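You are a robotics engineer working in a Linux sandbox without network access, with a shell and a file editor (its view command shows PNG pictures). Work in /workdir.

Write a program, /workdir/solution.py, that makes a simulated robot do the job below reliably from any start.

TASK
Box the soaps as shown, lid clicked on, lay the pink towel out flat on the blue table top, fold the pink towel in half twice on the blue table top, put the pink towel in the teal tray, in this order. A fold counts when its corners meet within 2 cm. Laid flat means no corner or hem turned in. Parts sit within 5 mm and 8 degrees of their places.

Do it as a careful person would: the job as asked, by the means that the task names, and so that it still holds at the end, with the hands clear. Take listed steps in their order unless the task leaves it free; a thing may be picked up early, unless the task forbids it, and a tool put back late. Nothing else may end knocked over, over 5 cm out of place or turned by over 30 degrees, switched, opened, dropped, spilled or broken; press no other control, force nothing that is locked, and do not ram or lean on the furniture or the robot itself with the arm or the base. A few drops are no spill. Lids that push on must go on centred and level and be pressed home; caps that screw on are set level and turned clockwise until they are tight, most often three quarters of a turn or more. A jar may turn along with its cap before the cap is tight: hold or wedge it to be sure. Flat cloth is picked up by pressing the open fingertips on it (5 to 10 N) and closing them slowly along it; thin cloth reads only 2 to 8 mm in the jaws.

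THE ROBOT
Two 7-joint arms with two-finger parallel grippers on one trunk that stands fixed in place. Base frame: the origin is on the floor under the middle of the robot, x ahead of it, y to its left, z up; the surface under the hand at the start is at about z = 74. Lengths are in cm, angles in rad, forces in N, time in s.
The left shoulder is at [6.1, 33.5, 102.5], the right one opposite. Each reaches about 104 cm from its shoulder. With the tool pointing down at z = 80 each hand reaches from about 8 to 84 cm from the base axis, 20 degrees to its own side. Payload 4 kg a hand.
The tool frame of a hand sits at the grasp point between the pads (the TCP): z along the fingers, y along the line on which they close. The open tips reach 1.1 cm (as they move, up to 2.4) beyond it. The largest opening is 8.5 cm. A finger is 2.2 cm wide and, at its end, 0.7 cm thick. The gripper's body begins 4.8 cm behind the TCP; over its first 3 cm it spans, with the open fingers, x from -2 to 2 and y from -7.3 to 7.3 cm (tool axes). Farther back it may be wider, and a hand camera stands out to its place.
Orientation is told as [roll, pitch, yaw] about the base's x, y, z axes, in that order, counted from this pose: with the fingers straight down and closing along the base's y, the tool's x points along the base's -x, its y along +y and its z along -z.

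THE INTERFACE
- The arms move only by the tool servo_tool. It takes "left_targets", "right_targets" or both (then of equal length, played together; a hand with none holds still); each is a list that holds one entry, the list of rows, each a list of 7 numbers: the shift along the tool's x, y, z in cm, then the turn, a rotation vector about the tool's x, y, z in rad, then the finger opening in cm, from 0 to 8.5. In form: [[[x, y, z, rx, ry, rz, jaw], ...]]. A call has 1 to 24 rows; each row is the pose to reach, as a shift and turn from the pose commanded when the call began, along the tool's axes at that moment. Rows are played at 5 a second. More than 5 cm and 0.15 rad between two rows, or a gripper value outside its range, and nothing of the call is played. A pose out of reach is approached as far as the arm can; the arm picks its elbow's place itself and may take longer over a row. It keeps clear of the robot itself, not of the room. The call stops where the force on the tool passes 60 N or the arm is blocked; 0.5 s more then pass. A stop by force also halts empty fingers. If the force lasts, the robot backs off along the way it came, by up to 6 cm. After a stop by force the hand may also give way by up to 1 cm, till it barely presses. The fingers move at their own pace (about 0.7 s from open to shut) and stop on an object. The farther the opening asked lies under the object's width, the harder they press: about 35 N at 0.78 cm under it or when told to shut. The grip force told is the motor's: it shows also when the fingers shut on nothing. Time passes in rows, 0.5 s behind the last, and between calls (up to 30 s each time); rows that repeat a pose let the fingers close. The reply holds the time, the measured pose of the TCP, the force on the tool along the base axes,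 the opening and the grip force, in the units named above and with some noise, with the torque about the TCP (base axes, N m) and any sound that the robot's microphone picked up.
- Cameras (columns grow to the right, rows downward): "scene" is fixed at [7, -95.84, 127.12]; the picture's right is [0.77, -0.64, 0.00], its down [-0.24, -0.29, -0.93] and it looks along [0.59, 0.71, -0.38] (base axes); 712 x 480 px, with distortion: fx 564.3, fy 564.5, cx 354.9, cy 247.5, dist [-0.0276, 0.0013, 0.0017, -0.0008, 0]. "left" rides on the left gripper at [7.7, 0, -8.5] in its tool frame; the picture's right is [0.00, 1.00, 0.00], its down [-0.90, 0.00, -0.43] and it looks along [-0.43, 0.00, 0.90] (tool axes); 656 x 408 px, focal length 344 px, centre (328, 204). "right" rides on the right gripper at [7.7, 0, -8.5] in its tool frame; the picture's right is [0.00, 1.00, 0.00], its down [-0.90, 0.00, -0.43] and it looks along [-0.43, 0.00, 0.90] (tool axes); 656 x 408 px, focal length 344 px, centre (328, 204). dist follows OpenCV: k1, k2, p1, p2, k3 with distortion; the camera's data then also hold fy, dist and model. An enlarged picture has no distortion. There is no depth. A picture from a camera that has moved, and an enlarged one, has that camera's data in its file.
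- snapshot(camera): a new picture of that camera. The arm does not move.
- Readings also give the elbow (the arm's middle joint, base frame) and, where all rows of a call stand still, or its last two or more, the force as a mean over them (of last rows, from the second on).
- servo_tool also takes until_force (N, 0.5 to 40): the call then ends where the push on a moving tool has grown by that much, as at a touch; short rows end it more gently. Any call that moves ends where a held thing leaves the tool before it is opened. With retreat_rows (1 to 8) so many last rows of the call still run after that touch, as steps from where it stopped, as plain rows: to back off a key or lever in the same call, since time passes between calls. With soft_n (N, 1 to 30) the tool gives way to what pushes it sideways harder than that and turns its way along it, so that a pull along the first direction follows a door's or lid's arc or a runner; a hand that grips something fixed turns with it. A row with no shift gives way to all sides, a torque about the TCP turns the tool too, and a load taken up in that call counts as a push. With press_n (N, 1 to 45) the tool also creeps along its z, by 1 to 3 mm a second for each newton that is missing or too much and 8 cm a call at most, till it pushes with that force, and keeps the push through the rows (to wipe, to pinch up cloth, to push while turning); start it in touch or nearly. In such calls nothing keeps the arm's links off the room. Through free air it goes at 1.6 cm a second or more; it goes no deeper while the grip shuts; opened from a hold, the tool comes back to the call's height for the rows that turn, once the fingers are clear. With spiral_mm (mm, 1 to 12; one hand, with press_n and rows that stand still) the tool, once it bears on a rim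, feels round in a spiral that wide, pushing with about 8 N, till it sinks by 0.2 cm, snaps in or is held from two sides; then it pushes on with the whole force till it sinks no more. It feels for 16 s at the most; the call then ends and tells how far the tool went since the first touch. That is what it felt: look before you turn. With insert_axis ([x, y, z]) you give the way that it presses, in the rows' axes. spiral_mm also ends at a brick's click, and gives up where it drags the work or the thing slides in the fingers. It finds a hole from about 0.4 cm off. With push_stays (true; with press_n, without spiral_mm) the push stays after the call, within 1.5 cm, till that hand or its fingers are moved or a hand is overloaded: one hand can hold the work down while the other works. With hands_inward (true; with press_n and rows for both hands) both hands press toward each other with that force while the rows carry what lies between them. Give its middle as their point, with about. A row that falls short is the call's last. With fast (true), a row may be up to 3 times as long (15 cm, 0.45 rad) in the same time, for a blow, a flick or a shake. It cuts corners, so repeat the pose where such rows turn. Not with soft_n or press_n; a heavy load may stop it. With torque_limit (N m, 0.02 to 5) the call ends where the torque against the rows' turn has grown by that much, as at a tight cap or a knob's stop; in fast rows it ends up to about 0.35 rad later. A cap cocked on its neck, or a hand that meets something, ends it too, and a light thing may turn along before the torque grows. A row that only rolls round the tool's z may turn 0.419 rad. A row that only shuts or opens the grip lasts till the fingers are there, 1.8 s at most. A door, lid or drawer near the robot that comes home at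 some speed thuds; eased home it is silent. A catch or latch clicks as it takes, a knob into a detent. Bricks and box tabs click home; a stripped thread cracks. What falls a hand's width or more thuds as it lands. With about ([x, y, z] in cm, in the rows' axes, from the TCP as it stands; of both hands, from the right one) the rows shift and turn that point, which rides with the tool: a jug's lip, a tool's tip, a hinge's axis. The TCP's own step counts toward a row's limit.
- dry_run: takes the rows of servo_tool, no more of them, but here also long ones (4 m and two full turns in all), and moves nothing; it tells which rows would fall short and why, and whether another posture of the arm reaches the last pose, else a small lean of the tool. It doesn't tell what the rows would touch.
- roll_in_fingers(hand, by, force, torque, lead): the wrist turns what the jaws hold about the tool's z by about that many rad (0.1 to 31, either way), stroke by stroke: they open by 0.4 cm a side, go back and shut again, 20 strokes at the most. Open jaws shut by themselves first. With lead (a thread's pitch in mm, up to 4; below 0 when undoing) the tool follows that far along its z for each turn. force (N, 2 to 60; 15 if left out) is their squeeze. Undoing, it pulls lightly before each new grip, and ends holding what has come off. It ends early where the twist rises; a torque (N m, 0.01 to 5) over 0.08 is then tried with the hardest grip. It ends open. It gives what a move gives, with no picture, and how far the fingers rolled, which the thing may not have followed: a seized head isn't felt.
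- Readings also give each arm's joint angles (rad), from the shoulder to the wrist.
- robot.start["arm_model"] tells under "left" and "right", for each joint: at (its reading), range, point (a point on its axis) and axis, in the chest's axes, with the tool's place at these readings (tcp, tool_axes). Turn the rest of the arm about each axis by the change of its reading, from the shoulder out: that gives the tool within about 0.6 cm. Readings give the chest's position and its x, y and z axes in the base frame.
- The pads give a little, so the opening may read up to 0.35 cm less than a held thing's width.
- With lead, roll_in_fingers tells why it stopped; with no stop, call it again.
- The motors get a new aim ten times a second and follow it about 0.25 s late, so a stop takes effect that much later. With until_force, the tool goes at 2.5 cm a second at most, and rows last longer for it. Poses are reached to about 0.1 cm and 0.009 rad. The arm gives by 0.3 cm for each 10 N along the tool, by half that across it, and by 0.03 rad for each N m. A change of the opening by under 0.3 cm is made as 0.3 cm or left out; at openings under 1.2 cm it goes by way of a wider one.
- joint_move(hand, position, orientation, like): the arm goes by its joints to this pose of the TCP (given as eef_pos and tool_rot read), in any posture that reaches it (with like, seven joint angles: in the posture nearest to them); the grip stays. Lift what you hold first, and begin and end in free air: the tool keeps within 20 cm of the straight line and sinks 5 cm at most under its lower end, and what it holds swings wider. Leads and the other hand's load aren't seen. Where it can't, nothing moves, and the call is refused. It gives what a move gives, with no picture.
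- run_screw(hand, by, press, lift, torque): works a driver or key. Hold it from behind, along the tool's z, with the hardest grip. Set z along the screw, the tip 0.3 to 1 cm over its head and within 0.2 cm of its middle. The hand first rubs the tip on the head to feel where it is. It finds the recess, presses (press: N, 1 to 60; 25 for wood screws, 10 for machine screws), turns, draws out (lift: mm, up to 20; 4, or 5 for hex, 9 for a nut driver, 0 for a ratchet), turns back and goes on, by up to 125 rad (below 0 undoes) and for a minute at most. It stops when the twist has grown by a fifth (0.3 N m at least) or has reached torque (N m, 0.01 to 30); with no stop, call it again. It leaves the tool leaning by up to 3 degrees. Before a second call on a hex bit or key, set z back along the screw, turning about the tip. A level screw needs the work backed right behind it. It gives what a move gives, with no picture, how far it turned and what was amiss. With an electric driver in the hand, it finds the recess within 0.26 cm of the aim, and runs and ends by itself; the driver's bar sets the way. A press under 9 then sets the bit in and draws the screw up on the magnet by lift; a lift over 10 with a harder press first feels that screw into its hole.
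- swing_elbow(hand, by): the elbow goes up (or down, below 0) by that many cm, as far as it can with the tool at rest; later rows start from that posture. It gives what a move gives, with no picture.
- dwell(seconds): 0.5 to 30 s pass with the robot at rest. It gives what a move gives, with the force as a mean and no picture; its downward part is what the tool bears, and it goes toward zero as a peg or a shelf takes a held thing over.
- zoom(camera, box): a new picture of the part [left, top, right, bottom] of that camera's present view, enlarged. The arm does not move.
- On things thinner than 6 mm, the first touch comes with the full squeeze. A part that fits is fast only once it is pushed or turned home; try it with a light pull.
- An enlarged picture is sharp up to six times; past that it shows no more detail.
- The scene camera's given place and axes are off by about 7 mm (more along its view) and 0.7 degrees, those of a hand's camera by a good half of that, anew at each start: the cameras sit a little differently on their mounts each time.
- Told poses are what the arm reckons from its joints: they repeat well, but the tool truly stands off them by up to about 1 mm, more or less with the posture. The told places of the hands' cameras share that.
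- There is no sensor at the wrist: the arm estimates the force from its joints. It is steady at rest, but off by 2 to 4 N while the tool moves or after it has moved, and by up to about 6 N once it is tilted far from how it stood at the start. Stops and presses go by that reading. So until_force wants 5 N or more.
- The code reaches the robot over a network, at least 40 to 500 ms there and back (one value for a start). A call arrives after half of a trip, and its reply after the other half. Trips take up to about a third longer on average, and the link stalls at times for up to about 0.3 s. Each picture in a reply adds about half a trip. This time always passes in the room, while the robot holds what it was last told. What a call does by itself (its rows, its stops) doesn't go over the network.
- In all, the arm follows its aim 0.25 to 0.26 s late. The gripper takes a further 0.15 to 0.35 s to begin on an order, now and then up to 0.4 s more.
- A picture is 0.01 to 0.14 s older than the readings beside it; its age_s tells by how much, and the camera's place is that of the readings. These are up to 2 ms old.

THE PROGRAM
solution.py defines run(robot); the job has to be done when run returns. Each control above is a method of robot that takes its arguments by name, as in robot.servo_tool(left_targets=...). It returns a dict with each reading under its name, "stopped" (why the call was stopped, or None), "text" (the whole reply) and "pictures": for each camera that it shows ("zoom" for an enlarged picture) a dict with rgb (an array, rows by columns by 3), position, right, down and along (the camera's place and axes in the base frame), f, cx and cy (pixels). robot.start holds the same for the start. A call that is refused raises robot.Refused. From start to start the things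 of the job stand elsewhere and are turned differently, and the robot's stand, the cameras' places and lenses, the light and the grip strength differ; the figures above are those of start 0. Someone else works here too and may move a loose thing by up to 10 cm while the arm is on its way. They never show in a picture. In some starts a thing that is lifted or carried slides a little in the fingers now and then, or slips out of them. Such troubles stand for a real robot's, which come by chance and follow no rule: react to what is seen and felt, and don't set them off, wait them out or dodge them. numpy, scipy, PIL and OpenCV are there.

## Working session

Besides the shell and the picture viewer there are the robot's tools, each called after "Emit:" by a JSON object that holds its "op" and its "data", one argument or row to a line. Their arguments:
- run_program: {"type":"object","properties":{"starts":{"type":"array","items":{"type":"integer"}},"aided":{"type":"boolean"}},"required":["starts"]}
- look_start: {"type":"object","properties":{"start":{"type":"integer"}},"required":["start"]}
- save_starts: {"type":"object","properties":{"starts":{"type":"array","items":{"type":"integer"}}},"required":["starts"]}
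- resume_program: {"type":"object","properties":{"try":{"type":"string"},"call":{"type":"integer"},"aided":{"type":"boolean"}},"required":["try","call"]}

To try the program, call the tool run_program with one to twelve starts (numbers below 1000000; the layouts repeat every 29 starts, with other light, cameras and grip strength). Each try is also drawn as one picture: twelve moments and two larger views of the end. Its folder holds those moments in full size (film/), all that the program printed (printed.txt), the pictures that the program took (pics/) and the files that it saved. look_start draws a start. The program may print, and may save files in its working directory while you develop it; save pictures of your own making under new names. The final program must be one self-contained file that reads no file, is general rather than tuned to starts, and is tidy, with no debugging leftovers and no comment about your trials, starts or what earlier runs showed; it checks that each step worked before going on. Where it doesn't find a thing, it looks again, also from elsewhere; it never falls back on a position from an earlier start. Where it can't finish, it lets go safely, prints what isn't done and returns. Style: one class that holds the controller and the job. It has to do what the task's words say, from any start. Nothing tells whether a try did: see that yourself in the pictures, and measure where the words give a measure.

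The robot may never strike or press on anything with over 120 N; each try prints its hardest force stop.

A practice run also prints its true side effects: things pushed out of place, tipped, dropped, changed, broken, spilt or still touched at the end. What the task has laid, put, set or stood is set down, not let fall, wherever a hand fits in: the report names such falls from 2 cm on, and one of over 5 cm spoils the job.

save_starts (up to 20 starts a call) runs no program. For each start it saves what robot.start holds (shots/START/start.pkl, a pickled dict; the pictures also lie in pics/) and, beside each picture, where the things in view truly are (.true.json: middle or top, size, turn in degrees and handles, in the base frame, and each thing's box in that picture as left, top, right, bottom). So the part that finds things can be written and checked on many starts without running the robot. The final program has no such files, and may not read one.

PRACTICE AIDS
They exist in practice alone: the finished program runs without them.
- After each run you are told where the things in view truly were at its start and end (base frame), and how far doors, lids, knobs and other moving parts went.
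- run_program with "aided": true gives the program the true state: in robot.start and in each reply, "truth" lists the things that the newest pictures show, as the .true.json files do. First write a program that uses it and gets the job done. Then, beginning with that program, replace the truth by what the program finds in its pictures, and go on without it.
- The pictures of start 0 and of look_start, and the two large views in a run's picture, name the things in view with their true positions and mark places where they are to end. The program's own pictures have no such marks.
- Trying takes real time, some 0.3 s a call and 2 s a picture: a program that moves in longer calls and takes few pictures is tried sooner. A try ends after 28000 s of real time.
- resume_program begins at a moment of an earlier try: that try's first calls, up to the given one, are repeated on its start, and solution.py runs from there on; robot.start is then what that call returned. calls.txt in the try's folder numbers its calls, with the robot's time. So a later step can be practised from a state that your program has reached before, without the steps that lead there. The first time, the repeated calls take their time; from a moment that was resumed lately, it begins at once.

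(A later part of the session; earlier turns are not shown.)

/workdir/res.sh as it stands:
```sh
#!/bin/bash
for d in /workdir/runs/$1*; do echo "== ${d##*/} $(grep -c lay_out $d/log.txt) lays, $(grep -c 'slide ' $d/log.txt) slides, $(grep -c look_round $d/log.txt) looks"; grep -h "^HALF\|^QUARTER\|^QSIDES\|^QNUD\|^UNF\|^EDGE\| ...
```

```bash
cd /workdir && ./res.sh 039 "! #\|pinch.*t\]" | grep -v "snap\|WIDTH [34]"
```

```text
== 039_start10 3 lays, 0 slides, 0 looks
   ! #134 row 3 (right hand): the held thing left the tool; the comma
HALF 0 left [-0.4,0.1] right [0.0,-0.3] crept [[0.2,0.0],[0.2,0.1]] sides [37.76,14.99,38.13,15.27]
   ! #169 {'left hand out of reach,approached as far as': 'row 8 (row 8: joint 4 at its end (1 is at the shoulder); short by 1.3 cm and 0.0 rad)'}
QUARTER gap 5.94 outer [0.8,4.9] low-in [0.0,-0.2] up-in [0.1,-1.0] at [32.9,-12.8]
QNUDGED [-0.8,-5.3] gap 3.45 outer [-0.5,2.3] low-in [0.0,-0.1] up-in [0.5,-1.0] at [34.3,-17.0]
QNUDGED [0.7,-2.7] gap 1.03 outer [0.5,-0.9] low-in [-0.2,-0.3] up-in [0.3,-0.8] at [34.2,-17.3]
UNFOLDED
HALF 0.50 left [-0.7,-0.6] right [-0.5,-0.6] crept [[0.2,0.1],[0.0,-0.2]] sides [38.24,14.67,38.25,15.19]
   ! #327 {'left hand out of reach,approached as far as': 'row 8 (row 8: joint 4 at its end (1 is at the shoulder); short by 0.4 cm and 0.0 rad)'}
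   ! #329 {'left hand out of reach,approached as far as': "row 7 (row 7: the arm would meet the robot's body; short by 0.7 cm and 0.0 rad)"}
QUARTER gap 1.36 outer [-0.1,0.5] low-in [-0.4,-0.6] up-in [-0.5,-0.8] at [36.2,-13.8]
QNUDGED [-0.2,-1.0] gap 1.33 outer [-0.7,0.5] low-in [-0.4,-0.5] up-in [-0.4,-0.8] at [36.1,-14.4]
QNUDGED [0.4,-0.9] gap 1.02 outer [-0.1,0.3] low-in [-0.4,-0.6] up-in [-0.3,-0.7] at [36.2,-15.1]
EDGE near 29.2 gap 1.43 outer [-0.5,0.5] low-in [-1.0,0.6] up-in [-1.3,0.6] at [26.4,3.5]
WIDTH 1.51
FINAL gap 2.28 outer [2.1,0.9] low-in [0.7,0.6] up-in [0.6,0.5] at [40.6,-38.0]
END 23:33:12 946.30 1545.39
== 039_start14 3 lays, 1 slides, 0 looks
   ! #93 row 5 (left hand): it sank and bears again,or is held from
HALF 0 left [-0.8,0.4] right [-0.7,0.6] crept [[0.4,0.0],[0.2,-0.1]] sides [37.87,13.39,38.34,13.87]
QUARTER gap 5.32 outer [0.8,4.3] low-in [-0.6,0.6] up-in [-0.3,-0.9] at [42.2,-12.4]
QNUDGED [-1.1,-4.4] gap 2.86 outer [1.3,1.2] low-in [-0.9,0.5] up-in [-0.4,-1.1] at [42.1,-16.1]
QNUDGED [-1.7,-1.4] gap 2.00 outer [0.1,0.1] low-in [-1.0,0.4] up-in [-1.1,-1.5] at [41.3,-16.8]
UNFOLDED
ValueError: math domain error
END 23:25:29 724.20 1084.27
== 039_start15 3 lays, 1 slides, 0 looks
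   ! #95 row 5 (left hand): it sank and bears again,or is held from
HALF 0.50 left [-0.7,-0.2] right [-1.7,-0.7] crept [[0.4,-0.5],[0.6,0.1]] sides [37.11,15.41,38.14,14.98]
   ! #216 {'left hand out of reach,approached as far as': 'row 8 (row 8: joint 4 at its end (1 is at the shoulder); short by 0.5 cm and 0.0 rad)'}
QUARTER gap 2.09 outer [-1.3,1.0] low-in [-2.0,-0.6] up-in [-1.6,-0.9] at [35.8,-13.6]
QNUDGED [0.1,-1.5] gap 2.62 outer [-1.8,0.2] low-in [-2.5,-0.8] up-in [-1.9,-1.0] at [36.2,-13.8]
QNUDGED [0.3,-0.8] gap 2.60 outer [-2.0,0.3] low-in [-2.4,-1.0] up-in [-2.0,-1.1] at [37.0,-14.6]
UNFOLDED
HALF 0 left [0.0,0.7] right [-0.3,0.2] crept [[-0.1,-0.2],[-0.2,0.1]] sides [38.15,14.96,38.36,14.63]
   ! #409 {'left hand out of reach,approached as far as': 'row 8 (row 8: joint 4 at its end (1 is at the shoulder); short by 1.2 cm and 0.0 rad)'}
   ! #411 {'left hand out of reach,approached as far as': "row 8 (row 8: the arm would meet the robot's body; short by 2.3 cm and 0.0 rad)"}
QUARTER gap 4.37 outer [-1.0,3.0] low-in [-0.3,0.3] up-in [0.2,-1.2] at [32.6,-11.2]
QNUDGED [1.0,-3.3] gap 3.55 outer [-1.8,1.8] low-in [-0.6,0.4] up-in [0.5,-0.9] at [34.0,-13.3]
QNUDGED [1.8,-2.0] gap 3.61 outer [-2.8,1.5] low-in [-0.4,0.2] up-in [-0.1,-0.9] at [36.7,-15.4]
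EDGE near 29.2 gap 3.56 outer [1.5,2.6] low-in [0.0,0.6] up-in [-1.3,0.4] at [26.0,3.2]
WIDTH 1.73
FINAL gap 3.35 outer [2.4,1.9] low-in [0.7,0.3] up-in [-0.6,0.4] at [40.9,-22.6]
END 23:40:39 1164.40 1992.50
== 039_start3 0 lays, 1 slides, 7 looks
   ! #26 row 12 (left hand): the held thing left the tool; the comma
   ! #84 row 5 (left hand): the held thing left the tool; the comman
    raise RuntimeError(f"the {name} does not sit in its place")
RuntimeError: the lid does not sit in its place
END 23:13:20 337.80 357.28
```

```bash
cd /workdir; ls; wc -l src/*
```

```text
__pycache__
bak
dev
last.sh
lg.sh
mk.sh
pics
res.sh
runs
shots
solution.py
src
start0
tmp
tools_mont.py
v.sh
   27 src/a_head.py
   40 src/b1_geom.py
  105 src/b2_shapes.py
  188 src/c_motion.py
  213 src/d_vision.py
   86 src/e_survey.py
  374 src/f_soap.py
   93 src/g_towel_eye.py
  199 src/h_towel.py
   83 src/i_fold.py
   80 src/j_tray.py
 1488 total
```

```bash
cd /workdir; cat src/a_head.py src/b1_geom.py src/b2_shapes.py src/c_motion.py
```

```text
"""Box the soaps, then spread the towel, fold it twice and put it in the tray.

Lengths are in cm, angles in rad, places in the robot's base frame. A hand's pose is
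[x, y, z, yaw, lean x, lean y, jaw]: yaw is pi with the camera on the far side, and the
lean is the way the fingers point off the vertical. A thing's place is [x, y, yaw].
"""
import itertools
import math
from types import SimpleNamespace as Record

import cv2
import numpy as np
from scipy import ndimage
from scipy.optimize import least_squares
from scipy.spatial import KDTree
from scipy.spatial.transform import Rotation

PI = math.pi
HANDS = ("left", "right")
SIDE = {"left": 1.0, "right": -1.0}
POINTING_DOWN = np.diag([-1.0, 1.0, -1.0])
UPRIGHT = (0.0, 0.0)

TABLE = 74.0
WRIST = 31.0        # from the TCP back to the middle of the wrist
REACH = 71.5        # from the shoulder to the wrist, short of a straight elbow
OPEN = 8.5


def unit(vector):
    vector = np.asarray(vector, float)
    return vector / max(np.linalg.norm(vector), 1e-9)


def heading(angle):
    return np.array([np.cos(angle), np.sin(angle)])


def bearing(vector):
    return np.arctan2(vector[1], vector[0])


def leftward(vector):
    return np.array([-vector[1], vector[0]])


def nearest(angle, reference, period=2 * PI):
    """The angle, changed by whole periods to lie nearest to the reference."""
    return (angle - reference + period / 2) % period - period / 2 + reference


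def turn(*vector):
    return Rotation.from_rotvec(vector).as_matrix()


def tool_axes(yaw, lean=UPRIGHT):
    return turn(lean[1], -lean[0], 0) @ turn(0, 0, yaw) @ POINTING_DOWN


def yaw_and_lean(axes):
    lean = unit(axes[:2, 2]) * math.acos(min(1.0, -axes[2, 2]))
    return bearing((turn(lean[1], -lean[0], 0).T @ axes @ POINTING_DOWN)[:2, 0]), lean


def largest(mask):
    labels = ndimage.label(mask)[0]
    return labels == np.bincount(labels[mask]).argmax() if mask.any() else mask


def frame(position, axes):
    matrix = np.eye(4)
    matrix[:3, :3], matrix[:3, 3] = axes, position
    return matrix


def lying(point, yaw, height=TABLE):
    """The frame of a thing that stands level, with its foot at this height."""
    return frame([point[0], point[1], height], turn(0, 0, yaw))


def shifted(matrix, step):
    return frame([step[0], step[1], 0], np.eye(3)) @ matrix


def raised(matrix, height):
    return frame([*matrix[:2, 3], height], matrix[:3, :3])


def nudge(change):
    return frame(change[:3], turn(*change[3:]))


def carry(matrix, points):
    return np.asarray(points, float) @ matrix[:3, :3].T + matrix[:3, 3]


def yaw_of(matrix):
    return bearing(matrix[:2, 0])


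def box_distance(box, half, points):
    """From these points to the box with this middle frame; below zero inside it."""
    beyond = abs(carry(np.linalg.inv(box), points)) - half
    return np.linalg.norm(np.maximum(beyond, 0), axis=-1) + np.minimum(beyond.max(axis=-1), 0)


def block(length, width, foot, top, radius=0.0, upright_edges_only=False):
    """Points whose hull is a box with rounded edges."""
    rounding = radius * np.array([1, 1, not upright_edges_only])
    half = np.array([length, width, top - foot]) / 2 - rounding
    bulges = np.array([unit(way) for way in itertools.product((0, 1), repeat=3) if any(way)]) * rounding
    points = [np.array(signs) * (half + bulges) for signs in itertools.product((-1, 1), repeat=3)]
    return np.unique(np.concatenate(points) + [0, 0, (foot + top) / 2], axis=0)


def tip_length(jaw):
    """How far the fingertips reach beyond the TCP at this opening."""
    return 2.4 - 1.3 * (max(jaw, 0.0) / OPEN) ** 2.3


def fingers(jaw):
    """The pads and the links behind them, as convex pieces in the tool's frame."""
    face, tip = jaw / 2, tip_length(jaw)
    pad = [(1.1, face, tip), (1.1, face + 0.7, tip), (1.1, face, tip - 3.8), (1.1, face + 1.1, tip - 3.8)]
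    link = [(1.4, face, tip - 3.5), (1.4, face + 1.4, tip - 3.5), (1.9, face, tip - 4.8),
            (1.4, face + 3.1, tip - 4.8), (1.4, 6.9, -7.0), (1.9, 1.0, -7.0)]
    return [np.concatenate([np.array(piece) * [front, side, 1] for front in (-1, 1)])
            for piece in (pad, link) for side in (-1, 1)]


def kind(colour, size, *pieces):
    return Record(colour=colour, size=np.array(size), pieces=pieces)


KINDS = {
    "dish": kind("yellow", (14.4, 5.8, 2.2), block(14.4, 5.8, 0, 1.2, 0.05), block(13.7, 5.12, 1.2, 2.2)),
    "lid": kind("yellow", (14.4, 5.8, 2.8), block(14.4, 5.8, 0, 2.8, 0.2)),
    "box": kind("yellow", (14.4, 5.8, 4.0), block(14.4, 5.8, 0, 4.0, 0.2)),
    "grid": kind("white", (13.0, 4.4, 2.8), block(13.0, 4.2, 0.35, 0.5), block(0.3, 4.4, 0.5, 2.8)),
    "soap": kind("green", (5.8, 4.1, 2.5), block(5.75, 4.05, 0, 2.5, 0.55)),
    "tray": kind("teal", (22.0, 26.0, 3.5), block(21.9, 25.9, 0, 3.5, 1.7, True)),
}
# The leaflet's frame is in the middle of its foot, with x to the back: the card's corners, then its base's.
LEAFLET_HULL = np.array([[x, y, z] for x, z in ((0, 0), (13.5, 26.5), (19.3, 0)) for y in (-21.0, 21.0)])

# The hand behind its fingers, as balls in the tool's frame: x, y, z, radius.
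HAND_BALLS = np.array([[0, 0, -10, 4.2], [0, 0, -15, 4.7], [0, 0, -21, 4.7], [0, 0, -28, 5.2], [8.3, 0, -9.7, 2.3],
                       [6, 2.8, -16, 2.4], [6, -2.8, -16, 2.4], [-5, 0, -10.5, 2.4]])
# How each part is held: the tool's yaw on it, the fingertips' height over its foot, its width there, and the
# openings to come at it, to hold it and to let it go.
GRIPS = {
    "grid": Record(yaw=PI / 2, tips=1.2, width=0.3, wide=3.0, tight=0.0, loose=2.0),
    "soap": Record(yaw=0.0, tips=0.9, width=4.05, wide=6.4, tight=3.2, loose=5.2),
    "lid": Record(yaw=0.0, tips=1.0, width=5.75, wide=8.2, tight=5.0, loose=7.6),
    "box": Record(yaw=0.0, tips=1.8, width=5.75, wide=8.2, tight=5.0, loose=7.6),
}
# Where the parts' feet sit in the dish's frame.
GRID_SEAT, SOAP_SEATS, LID_SEAT = (0, 0, 0.4), ((3.3, 0, 0.9), (-3.3, 0, 0.9)), (0, 0, 1.2)
TOWEL = (37.5, 29.2)
OVERHANG = 4.0      # of the folded towel over the table's edge, for a finger to get under it
TRAY_FLOOR = TABLE + 0.4
HOVER = 83.5        # of the TCP, for a close look
CARRY = 4.1         # of a carried part's foot over the table

# Hues (degrees) of log(red / green), log(blue / green), once the table top has TABLE_TINT.
TABLE_TINT = np.array([-0.18, 0.0, 0.16])
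HUES = {"pink": (-15, 70), "blue": (105, 162), "teal": (162, 203), "green": (203, 257), "yellow": (257, 320)}
SHADED = {"yellow": "green", "green": "teal"}    # upright sides take on the table's blue
CELL = 0.25                                 # of the maps that pictures are turned into
ON_TABLE = np.array([3, 3, 0, 0, 0, 0.5])   # how far a fit may shift and turn a thing, in its own axes
ASKEW = np.array([2, 2, 1.5, 0.2, 0.2, 0.3])
MOUNT_SLACK = np.array([0.4, 0.4, 0.4, 0.007, 0.007, 0.007])


class SoapAndTowelJob:
    def __init__(self, robot):
        self.robot = robot
        self.reading = dict(robot.start)
        self.jaw = {hand: OPEN for hand in HANDS}
        chest = np.array(robot.start["chest position"])
        self.cast, self.stalk = {}, {}
        self.mount = {hand: np.zeros(6) for hand in HANDS}
        self.sounds = ""
        self.table = self.leaflet = self.dish = self.tray = None
        self.loose, self.seated = [], []
        self.held = self.grip = self.grip_seen = self.view = None
        self.lane = 4.0     # the y of the towel's middle when it is laid out
        self.cloth = self.clutter = np.zeros((0, 2))
        self.shoulder = {hand: chest + [6.1, 33.3 * SIDE[hand], 0] for hand in HANDS}

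    # ------------------------------------------------------------------ arms

    def call(self, control, **arguments):
        reply = getattr(self.robot, control)(**arguments)
        self.reading.update(reply)
        return reply

    def position(self, hand):
        return np.array(self.reading[hand + "_eef_pos"], float)

    def axes(self, hand):
        return Rotation.from_euler("xyz", self.reading[hand + "_tool_rot"]).as_matrix() @ POINTING_DOWN

    def tool(self, hand):
        return frame(self.position(hand), self.axes(hand))

    def width(self, hand):
        return self.reading[hand + "_gripper_width"]

    def easy_yaw(self, hand, point):
        """The yaw that leaves the last joint in the middle of its range."""
        return PI + bearing(np.asarray(point[:2]) - self.shoulder[hand][:2])

    def pose(self, hand):
        position, (yaw, lean) = self.position(hand), yaw_and_lean(self.axes(hand))
        wound = self.easy_yaw(hand, position) - SIDE[hand] * self.reading[hand + "_joint angles"][6]
        return np.array([*position, nearest(yaw, wound), *lean, self.jaw[hand]])

    def reaches(self, hand, point, lean=UPRIGHT):
        wrist = np.asarray(point) - WRIST * tool_axes(0, lean)[:, 2]
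        return np.linalg.norm(wrist - self.shoulder[hand]) <= REACH

    def drawn_in(self, hand, point, lean):
        """The point, moved level toward the shoulder as far as the hand needs to get there."""
        inward = np.array([*unit((self.shoulder[hand] - point)[:2]), 0])
        return next((point + inward * step for step in np.arange(0, 6, 0.5) if self.reaches(hand, point + inward * step, lean)), point)

    def lean_to_reach(self, hand, point):
        """The least outward lean with which the hand gets there."""
        outward = unit((np.asarray(point) - self.shoulder[hand])[:2])
        return next((outward * lean for lean in np.arange(0, 0.9, 0.05) if self.reaches(hand, point, outward * lean)),
                    outward * 0.9)

    def move(self, ways, pace=4.0, rows=1, rest=0, **options):
        """Leads the hands through their waypoints together; tells whether they got to the end.

        A waypoint may give "at" or "by", "yaw", "lean" and "jaw"; the rest stays as it is.
        """
        stops = {hand: [self.pose(hand)] for hand in ways}
        for hand, way in ways.items():
            for waypoint in way:
                pose = stops[hand][-1].copy()
                pose[:3] = waypoint.get("at", pose[:3] + waypoint.get("by", 0.0))
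                if "yaw" in waypoint:
                    pose[3] = nearest(waypoint["yaw"], self.easy_yaw(hand, pose))
                pose[4:6] = waypoint.get("lean", pose[4:6])
                pose[6] = self.jaw[hand] = float(np.clip(waypoint.get("jaw", pose[6]), 0, OPEN))
                stops[hand].append(pose)
        stops = np.array(list(stops.values()))
        track = []
        for start, end in zip(stops.swapaxes(0, 1), stops.swapaxes(0, 1)[1:]):
            change = end - start
            shift = np.linalg.norm(change[:, :3], axis=1).max()
            twist = (abs(change[:, 3]) + np.linalg.norm(change[:, 4:6], axis=1)).max()
            count = max(rows, math.ceil(shift / pace), math.ceil(twist / 0.13))
            track += [start + change * k / count for k in range(1, count + 1)]
        track += [track[-1]] * rest
        for first in range(0, len(track), 24):
            targets = {hand + "_targets": [[self.row(hand, poses[k]) for poses in track[first:first + 24]]]
                       for k, hand in enumerate(ways)}
            reply = self.call("servo_tool", **targets, **options)
            self.sounds += str(reply.get("heard") or "")
            if reply["stopped"] or any("out of reach" in key for key in reply):
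                return False
        return True

    def row(self, hand, pose):
        back = self.axes(hand).T
        twist = Rotation.from_matrix(back @ tool_axes(pose[3], pose[4:6])).as_rotvec()
        shift = back @ (pose[:3] - self.position(hand))
        return [float(value) for value in (*shift, *twist, np.clip(pose[6], 0, OPEN))]

    def go(self, hand, *way, **options):
        return self.move({hand: way}, **options)

    def bear_down(self, hands, force):
        """Lets the hands sink till they rest on something; gives the reading that means this force there."""
        force += max(0.0, *(self.reading[hand + "_force"][2] - 1 for hand in hands))
        for _ in range(8):
            before = {hand: self.position(hand)[2] for hand in hands}
            self.move({hand: [{}] for hand in hands}, rows=7, press_n=force)
            if all(before[hand] - self.position(hand)[2] < 0.2 for hand in hands):
                break
        return force

    def settle_posture(self, hand, point, yaw=PI, lean=UPRIGHT):
        """Goes to a pose high in free air by the joints, into the posture with the elbow on top."""
        pan = self.easy_yaw(hand, point) - PI
        roll = nearest(yaw, pan + PI) - pan - PI
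        like = [-SIDE[hand] * pan, 0.3, 0.0, 1.7, 0.0, 1.1, -SIDE[hand] * roll]
        orientation = Rotation.from_matrix(tool_axes(yaw, lean) @ POINTING_DOWN).as_euler("xyz")
        try:
            self.call("joint_move", hand=hand, position=[float(value) for value in point],
                      orientation=orientation.tolist(), like=[float(value) for value in like])
        except self.robot.Refused:
            self.go(hand, dict(at=point, yaw=yaw, lean=lean))

    def is_wound_up(self, hand):
        angles = self.reading[hand + "_joint angles"]
        return abs(angles[2]) > 1.5 or abs(angles[4]) > 1.7

    def rise(self, hand, height):
        if self.position(hand)[2] < height - 0.3:
            point = [*self.position(hand)[:2], height]
            lean = self.pose(hand)[4:6]
            self.go(hand, dict(at=point, lean=lean if self.reaches(hand, point, lean) else self.lean_to_reach(hand, point)))

    def stand_by(self, hand):
        """Takes the empty hand out of the way, to its own side."""
        self.rise(hand, 86)
        point = [46, 38 * SIDE[hand], 99]
        self.travel(hand, point, PI, jaw=OPEN)
        if self.is_wound_up(hand):
            self.settle_posture(hand, point)

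    # ------------------------------------------------------------------ room to move

    def room(self, points, besides=(), cloth=True):
        """From these points to the nearest thing on the table."""
        points = np.asarray(points, float)
        slope = math.atan2(*LEAFLET_HULL[2, ::2])
        card = self.leaflet @ nudge([0, 0, 0, 0, slope, 0]) @ nudge([6, 0, 14.9, 0, 0, 0])
        gaps = [box_distance(card, [6, 21, 14.9], points)]
        for thing in self.loose + [self.dish, self.tray]:
            if thing is not None and not any(thing is other for other in (self.held, *besides)):
                size = KINDS[thing.kind].size + [0, 0, 1.2 * (thing.kind == "dish")]
                gaps.append(box_distance(thing.frame @ nudge([0, 0, size[2] / 2, 0, 0, 0]), size / 2, points))
        for spots, height, margin in [(self.clutter, 3.8, 0.0)] + [(self.cloth, 4.5, 0.6)] * cloth:
            if len(spots):
                across = KDTree(spots).query(points[:, :2])[0]
                gaps.append(np.hypot(across, np.maximum(points[:, 2] - TABLE - height, 0)) - margin)
        return np.min(gaps, axis=0)

    def hand_room(self, point, yaw, lean, jaw, **ignored):
        balls = np.vstack([HAND_BALLS, np.pad(np.concatenate(fingers(jaw)), ((0, 0), (0, 1)))])
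        tool = frame(point, tool_axes(yaw, lean))
        return (self.room(carry(tool, balls[:, :3]), **ignored) - balls[:, 3]).min()

    def travel(self, hand, point, yaw, lean=UPRIGHT, jaw=None, besides=(), **options):
        """Goes to a pose by the first of a few ways that keeps the hand clear."""
        start = self.pose(hand)
        goal = np.array([*point, nearest(yaw, self.easy_yaw(hand, point)), *lean, start[6] if jaw is None else jaw])
        inward = [-12, 0, 0, 0, 0, 0, 0]
        ways = [[goal], [np.r_[goal[:3], start[3], goal[4:]], goal], [np.r_[start[:3], goal[3], start[4:]], goal],
                [start + inward, goal], [goal + inward, goal], [start + inward, goal + inward, goal]]

        def room(way):
            poses = np.concatenate([np.linspace(a, b, 9)[1:] for a, b in zip([start] + way, way)])
            return min([self.hand_room(pose[:3], pose[3], pose[4:6], pose[6], besides=besides, cloth=False)
                        for pose in poses[:-1]] + [1.5])

        way = ways[0] if room(ways[0]) >= 1.5 else max(ways, key=room)
        return self.go(hand, *[dict(at=pose[:3], yaw=pose[3], lean=pose[4:6], jaw=pose[6]) for pose in way], **options)

    def overlook(self, hand, point, height=104.0, lean=0.42):
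        """A view from above, with this point on the table in the part that the fingers leave free."""
        place = [min(point[0] - (0.27 + lean - 0.42) * (height - 63), self.table.near + 26), point[1], height]
        self.rise(hand, 86)
        self.travel(hand, place, PI, (lean, 0), OPEN)
        return self.look(hand)
```

```bash
cd /workdir; cat src/d_vision.py src/e_survey.py
```

```text
    # ------------------------------------------------------------------ pictures

    def look(self, hand):
        return self.develop(hand, self.call("snapshot", camera=hand)["pictures"][hand])

    def develop(self, hand, picture):
        """A view: the picture, balanced on the table's colour, with a mask for each colour."""
        rgb = picture["rgb"].astype(np.float32) + 3
        smooth = cv2.GaussianBlur(rgb, (0, 0), 0.9)
        tint = np.log(smooth / smooth[..., 1:2])
        blueness = tint[..., 2] - tint[..., 0]
        table = (blueness > 0.15) & (tint[..., 2] > -0.4 * tint[..., 0] - 0.02) & (tint[..., 0] < -0.04)
        table &= smooth[..., 1] > 45
        axes = np.array([picture[way] for way in ("right", "down", "along")]).T
        if hand not in self.cast:
            self.cast[hand] = np.median(tint[table], axis=0) - TABLE_TINT
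            self.stalk[hand] = (picture["position"] - self.position(hand)) @ axes
        tint -= self.cast[hand]
        hue = (np.degrees(np.arctan2(tint[..., 2], tint[..., 0])) + 30) % 360 - 30
        strength = np.hypot(tint[..., 0], tint[..., 2])
        masks = {colour: (hue > low) & (hue <= high) & (strength > 0.12) & (smooth.max(axis=2) > 21)
                 for colour, (low, high) in HUES.items()}
        level = np.median(smooth[..., 1][masks["blue"]]) if masks["blue"].sum() > 3000 else 100.0
        share, light = (cv2.blur(masks["blue"] * value, (91, 91)) for value in (np.float32(1), smooth[..., 1]))
        shaded = 1.15 * (light + 0.02 * level) / (share + 0.02)
        masks["white"] = (strength <= 0.12) & (smooth[..., 1] > np.minimum(1.05 * level, shaded))
        view = Record(hand=hand, rgb=rgb * np.exp(-self.cast[hand]).astype(np.float32) / level, masks=masks,
                      told=frame(self.position(hand) + axes @ self.stalk[hand], axes),
                      focal=picture["f"], centre=np.array([picture["cx"], picture["cy"]]),
                      hidden=np.zeros(rgb.shape[:2], np.uint8))
        for piece in fingers(self.width(hand)):
            self.hide(view, carry(self.tool(hand), piece), 0.3)
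        view.bare = view.hidden.copy()
        if self.leaflet is not None:
            self.hide(view, carry(self.leaflet, LEAFLET_HULL), 0.5)
        return view

    def hide(self, view, points, margin):
        """Marks the hull of these points as a part of the view that tells nothing."""
        points = (points[:, None] + margin * np.vstack([np.eye(3), -np.eye(3)])).reshape(-1, 3)
        pixels = np.clip(self.project(view, points), -9000, 9000).astype(np.int32)
        cv2.fillConvexPoly(view.hidden, cv2.convexHull(pixels), 1)

    def camera(self, view):
        return view.told @ nudge(self.mount[view.hand])

    def project(self, view, points):
        camera = self.camera(view)
        seen = (np.asarray(points, float) - camera[:3, 3]) @ camera[:3, :3]
        return view.centre + view.focal * seen[..., :2] / np.maximum(seen[..., 2:], 0.5)

    def unproject(self, view, pixels, height):
        camera = self.camera(view)
        slopes = (np.asarray(pixels, float) - view.centre) / view.focal
        rays = np.concatenate([slopes, np.ones_like(slopes[..., :1])], axis=-1) @ camera[:3, :3].T
        return camera[:3, 3] + rays * (height - camera[2, 3]) / rays[..., 2:]

    @staticmethod
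    def sample(image, pixels, outside=0.0):
        pixels = pixels.astype(np.float32)
        return cv2.remap(image.astype(np.float32), pixels[..., 0], pixels[..., 1], cv2.INTER_LINEAR,
                         borderValue=outside)

    @staticmethod
    def cells(low, high, height):
        x, y = np.meshgrid(np.arange(low[0], high[0], CELL), np.arange(low[1], high[1], CELL), indexing="ij")
        return np.stack([x, y, np.full_like(x, height)], axis=-1)

    def vote(self, views, colours, cells):
        """For each cell: 1 where the views show one of these colours, -1 where another, 0 where none sees it."""
        total, count = 0.0, 0.0
        for view in views:
            pixels = self.project(view, cells)
            seen = self.sample(view.hidden, pixels, 1.0) < 0.5
            mask = sum((view.masks[colour] for colour in colours), np.zeros(view.hidden.shape, bool))
            total = total + seen * (2 * self.sample(mask, pixels) - 1)
            count = count + seen
        return total / np.maximum(count, 1)

    # ------------------------------------------------------------------ rigid things

    def outline(self, view, thing, reach):
        """Points on the thing's expected outline, and where the picture has that edge near them."""
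        model = KINDS[thing.kind]
        hulls = []
        for piece in model.pieces:
            pixels = self.project(view, carry(thing.frame, piece)).astype(np.float32)
            order = cv2.convexHull(pixels, returnPoints=False)[:, 0]
            hulls.append((piece[order], pixels[order]))
        points, normals = [np.zeros((0, 3))], [np.zeros((0, 2))]
        for corners, pixels in hulls:
            for k in range(len(corners)):
                side = pixels[k] - pixels[k - 1]
                count = min(int(np.linalg.norm(side) / 4), 60)
                shares = (np.arange(count)[:, None] + 0.5) / max(count, 1)
                points.append(corners[k - 1] + shares * (corners[k] - corners[k - 1]))
                normals.append(np.tile(-leftward(unit(side)), (count, 1)))
        points, normals = np.concatenate(points), np.concatenate(normals)
        pixels = self.project(view, carry(thing.frame, points))
        outer = [all(cv2.pointPolygonTest(hull, tuple(map(float, pixel)), False) < 0 for _, hull in hulls)
                 for pixel in pixels + 1.5 * normals]
        points, normals, pixels = points[outer], normals[outer], pixels[outer]
        if not len(points):
            return Record(points=points, normals=normals, pixels=pixels, visible=0, total=1)
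        steps = np.arange(-reach - 3, reach + 3.1, 0.5)
        probes = pixels[:, None] + steps[None, :, None] * normals[:, None]
        inside = self.sample(view.masks[model.colour] | view.masks[SHADED.get(model.colour, model.colour)], probes) > 0.5
        hidden = self.sample(view.hidden, probes, 1.0) > 0.2
        leaves = inside[:, :-5] & ~(inside | hidden)[:, 1:-4] & ~(inside | hidden)[:, 5:]
        leaves[:, :5] = False
        last = leaves.shape[1] - 1 - np.argmax(leaves[:, ::-1], axis=1)
        colours, each = self.sample(view.rgb, probes), np.arange(len(probes))
        inner, outer = (colours[each[:, None], np.clip(last[:, None] + span, 0, len(steps) - 1)].mean(axis=1)
                        for span in (np.arange(-6, -2), np.arange(3, 7)))
        # Shadows change the background's brightness, so that part of the contrast counts less.
        shade = ((inner - outer) * outer).sum(axis=1) / np.maximum((outer ** 2).sum(axis=1), 1e-6)
        contrast = inner - outer * (1 + 0.8 * shade[:, None])
        drop = np.maximum(-np.diff((colours * contrast[:, None]).sum(axis=2), axis=1), 0) ** 2
        drop *= abs(np.arange(drop.shape[1]) - last[:, None]) <= 4
        offsets = (drop * (steps[:-1] + 0.25)).sum(axis=1) / np.maximum(drop.sum(axis=1), 1e-14)
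        found = leaves.any(axis=1)
        return Record(points=points[found], normals=normals[found], total=len(points),
                      pixels=(pixels + offsets[:, None] * normals)[found],
                      visible=int((found | ~hidden[:, len(steps) // 2]).sum()))

    def fit(self, views, things, slack=ON_TABLE, reaches=(10, 5, 3, 2), tolerance=1.0, calibrate=None):
        """Moves the things, and if asked that hand's camera mount, till their outlines lie on the edges.

        Each thing is told which share of its visible outline matches, and which share is visible.
        """
        free = slack > 0
        starts = [thing.frame.copy() for thing in things]
        spread = np.concatenate([np.tile(slack[free], len(things)), MOUNT_SLACK if calibrate else []])
        guess = np.zeros(len(spread))
        if calibrate:
            guess[-6:] = self.mount[calibrate] / MOUNT_SLACK

        def misfit(values):
            changes = values * spread
            for k, thing in enumerate(things):
                change = np.zeros(6)
                change[free] = changes[k * free.sum():(k + 1) * free.sum()]
                thing.frame = starts[k] @ nudge(change)
            if calibrate:
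                self.mount[calibrate] = changes[-6:]
            gaps = [((self.project(view, carry(thing.frame, edge.points)) - edge.pixels) * edge.normals).sum(axis=1)
                    for view, thing, edge in edges]
            return np.concatenate(gaps + [values])

        def soften(squares):
            scale = np.full(len(squares), (reach / 4) ** 2)
            scale[len(squares) - len(spread):] = 1e4
            ratio = 1 + squares / scale
            return np.array([scale * np.log(ratio), 1 / ratio, np.zeros_like(ratio)])

        for reach in reaches:
            edges = [(view, thing, self.outline(view, thing, reach)) for view in views for thing in things]
            guess = least_squares(misfit, guess, loss=soften, max_nfev=12, xtol=1e-3).x
            misfit(guess)
        for thing in things:
            scales = [view.focal / np.linalg.norm((view.told - thing.frame)[:3, 3]) for view in views]
            own = [self.outline(view, thing, tolerance + 0.07 * scale) for view, scale in zip(views, scales)]
            visible = sum(edge.visible for edge in own)
            thing.match = sum(len(edge.points) for edge in own) / max(visible, 1)
            thing.visible = visible / sum(edge.total for edge in own)

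    def spot(self, views, name, count, around=None):
        """Up to so many things of this kind, on the whole table or around a point, the clearest first."""
        model = KINDS[name]
        low, high = (self.table.near - 3, self.table.right), (self.table.near + 64, self.table.left + 3)
        if around is not None:
            low, high = np.maximum(low, around[:2] - 28), np.minimum(high, around[:2] + 28)
        cells = self.cells(low, high, TABLE + (0.5 if name == "grid" else 0.6 * model.size[2]))
        colours = ("yellow", "white", "green") if name == "dish" else (model.colour,)
        votes = self.vote(views, colours, cells).astype(np.float32)
        if name == "grid":
            votes = cv2.morphologyEx(votes, cv2.MORPH_CLOSE, np.ones((5, 5)))
        span = int((np.hypot(*model.size[:2]) / 2 + 1.5) / CELL)
        offsets = np.mgrid[-span:span + 1, -span:span + 1].transpose(1, 2, 0) * CELL
        yaws, scores = np.arange(0, PI, PI / 24), []
        for yaw in yaws:
            beyond = (abs(offsets @ turn(0, 0, yaw)[:2, :2]) - model.size[:2] / 2).max(axis=-1)
            core, ring = beyond < 0, (beyond > 0.3) & (beyond < 1.3)
            pattern = (core / core.sum() - 0.7 * ring / ring.sum()).astype(np.float32)
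            scores.append(cv2.filter2D(votes, -1, pattern, borderType=cv2.BORDER_CONSTANT))
        best, turned, things = np.max(scores, axis=0), np.argmax(scores, axis=0), []
        for _ in range(count + 3):
            peak = np.unravel_index(np.argmax(best), best.shape)
            if best[peak] < 0.55 or len(things) == count:
                break
            thing = Record(kind=name, frame=lying(cells[peak], yaws[turned[peak]]))
            best[(abs(carry(np.linalg.inv(thing.frame), cells)[..., :2]) < model.size[:2] / 2 + 1.5).all(axis=-1)] = 0
            rivals = [thing] + [Record(kind=name, frame=thing.frame @ nudge([0, 0, 0, 0, 0, PI / 2]))] * (name == "tray")
            for rival in rivals:
                self.fit(views, [rival], reaches=(24, 14, 8, 5) if name == "tray" else (14, 8, 5), tolerance=3.5)
            thing = max(rivals, key=lambda rival: rival.match)
            if thing.match > 0.4 and (name not in ("dish", "lid") or self.dish_or_lid(views, thing) == name):
                things.append(thing)
        return things

    def dish_or_lid(self, views, thing):
        """From above, the dish shows the lines of its rim, while the lid is smooth."""
        across, along = np.meshgrid(np.linspace(-2.45, 2.45, 50), np.linspace(-5, 5, 30))
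        top = np.stack([along, across, np.full_like(along, KINDS[thing.kind].size[2])], axis=-1)
        steps = []
        for view in views:
            pixels = self.project(view, carry(thing.frame, top))
            rows = (self.sample(view.hidden, pixels, 1.0) < 0.5).all(axis=1)
            if rows.sum() >= 10:
                profile = np.log(self.sample(view.rgb[..., 1], pixels[rows])).mean(axis=0)
                steps.append(abs(profile[4:] - 2 * profile[2:-2] + profile[:-4]).max())
        return None if not steps else "dish" if np.percentile(steps, 30) > 0.12 else "lid"

    # ------------------------------------------------------------------ survey

    def survey(self):
        """Finds everything on the table, and from the same views how the cameras truly sit on the hands."""
        stations = [((37, 24, 104), PI, 0.42), ((50, 29, 102), 1.5 * PI, 0), ((50, 21, 102), 0.5 * PI, 0),
                    ((60, 24, 107), PI, 0.55)]
        views = {hand: [] for hand in HANDS}
        self.leaflet = None
        for number, ((x, y, z), yaw, lean) in enumerate(stations):
            ways = {hand: [dict(at=[x, y * SIDE[hand], z], yaw=yaw * SIDE[hand], lean=(lean, 0), jaw=OPEN)]
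                    for hand in HANDS}
            if number == 0:
                for hand in HANDS:
                    self.settle_posture(hand, [44, 26 * SIDE[hand], 104])
            self.move(ways)
            for hand in HANDS:
                views[hand].append(self.look(hand))
        self.study(views["left"], views["right"])

    def study(self, left, right):
        self.find_table(left + right)
        far = [left[-1], right[-1]]
        self.find_leaflet(far)
        for view in left + right:
            self.hide(view, carry(self.leaflet, LEAFLET_HULL), 0.8)
        self.find_parts(left)
        trays = self.spot(right, "tray", 1)
        if self.dish is None or not trays:
            raise RuntimeError("the soap dish or the tray is not to be seen")
        self.tray = trays[0]
        self.fit(left, self.loose + [self.dish], reaches=(14, 10, 6, 3, 2), calibrate="left")
        self.fit(right, trays, reaches=(14, 10, 6, 3, 2), calibrate="right")
        self.find_table(left + right)
        self.find_leaflet(far)
        self.map_cloth(left + right)

    def find_table(self, views):
        cells = self.cells((15, -85), (70, 85), TABLE)
        top = largest(ndimage.binary_opening(self.vote(views, ["blue", "teal", "pink", "yellow", "green"], cells) > 0.2, iterations=2))
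        if not top.any():
            raise RuntimeError("the blue table top is not to be seen")
        x, y = np.where(top, cells[..., 0], np.nan), np.where(top, cells[..., 1], np.nan)
        rows, columns = top.any(axis=1), top.any(axis=0)
        self.table = Record(near=np.percentile(np.nanmin(x[:, columns], axis=0), 30),
                            left=np.percentile(np.nanmax(y[rows], axis=1), 70),
                            right=np.percentile(np.nanmin(y[rows], axis=1), 30))

    def find_leaflet(self, views):
        """Its foot is the long straight front of the largest white patch."""
        views = [Record(**dict(vars(view), hidden=view.bare)) for view in views]
        cells = self.cells((self.table.near + 20, self.table.right), (self.table.near + 60, self.table.left), TABLE)
        paper = largest(ndimage.binary_opening(self.vote(views, ["white", "yellow", "green"], cells) > -0.1, iterations=2)
                        & (self.vote(views, [], cells) < 0))
        first, columns = paper.argmax(axis=0), np.arange(paper.shape[1])
        margin = ndimage.binary_dilation(self.vote(views, ["white"], cells) > -0.1, iterations=1)
        front = cells[first, columns, :2][paper.any(axis=0) & margin[first, columns]]
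        if len(front) < 60:
            raise RuntimeError("the leaflet is not to be seen")
        lines = [(yaw, abs((front - point) @ heading(yaw)) < 0.6)
                 for yaw in np.arange(-0.6, 0.6, 0.015) for point in front[::8]]
        yaw, on_line = max(lines, key=lambda line: line[1].sum())
        self.leaflet = lying(front[on_line][[0, -1]].mean(axis=0), yaw)

    def check_leaflet(self):
        """The leaflet may have been moved, and it is the one tall thing that the hands come near."""
        self.find_leaflet([self.overlook("left", (self.table.near + 38, max(self.leaflet[1, 3], 0) + 4), 107, 0.55)])

    def find_parts(self, views):
        """Notes the dish and the parts that do not sit in it."""
        self.dish = next(iter(self.spot(views, "dish", 1)), self.dish)
        parts = [part for name, count in (("grid", 1), ("soap", 2), ("lid", 1)) for part in self.spot(views, name, count)]
        self.loose = [part for part in parts if self.dish is None or not any(
            part.kind == name and np.linalg.norm(carry(self.dish.frame, seat)[:2] - part.frame[:2, 3]) < 2
            for name, seat in self.seated)]

    def map_cloth(self, views):
        cells = self.cells((self.table.near, self.table.right), (self.table.near + 55, self.table.left), TABLE + 1.5)[::4, ::4]
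        self.cloth = cells[self.vote(views, ["pink"], cells) > 0.1, :2]

    def views_round(self):
        return [self.overlook("left", (self.table.near + 14, 28)), self.overlook("left", (self.table.near + 42, 22), 107, 0.55)]

    def look_round(self):
        """Looks for the parts anew, from above."""
        self.keeping_ends(self.find_parts, self.views_round())
```

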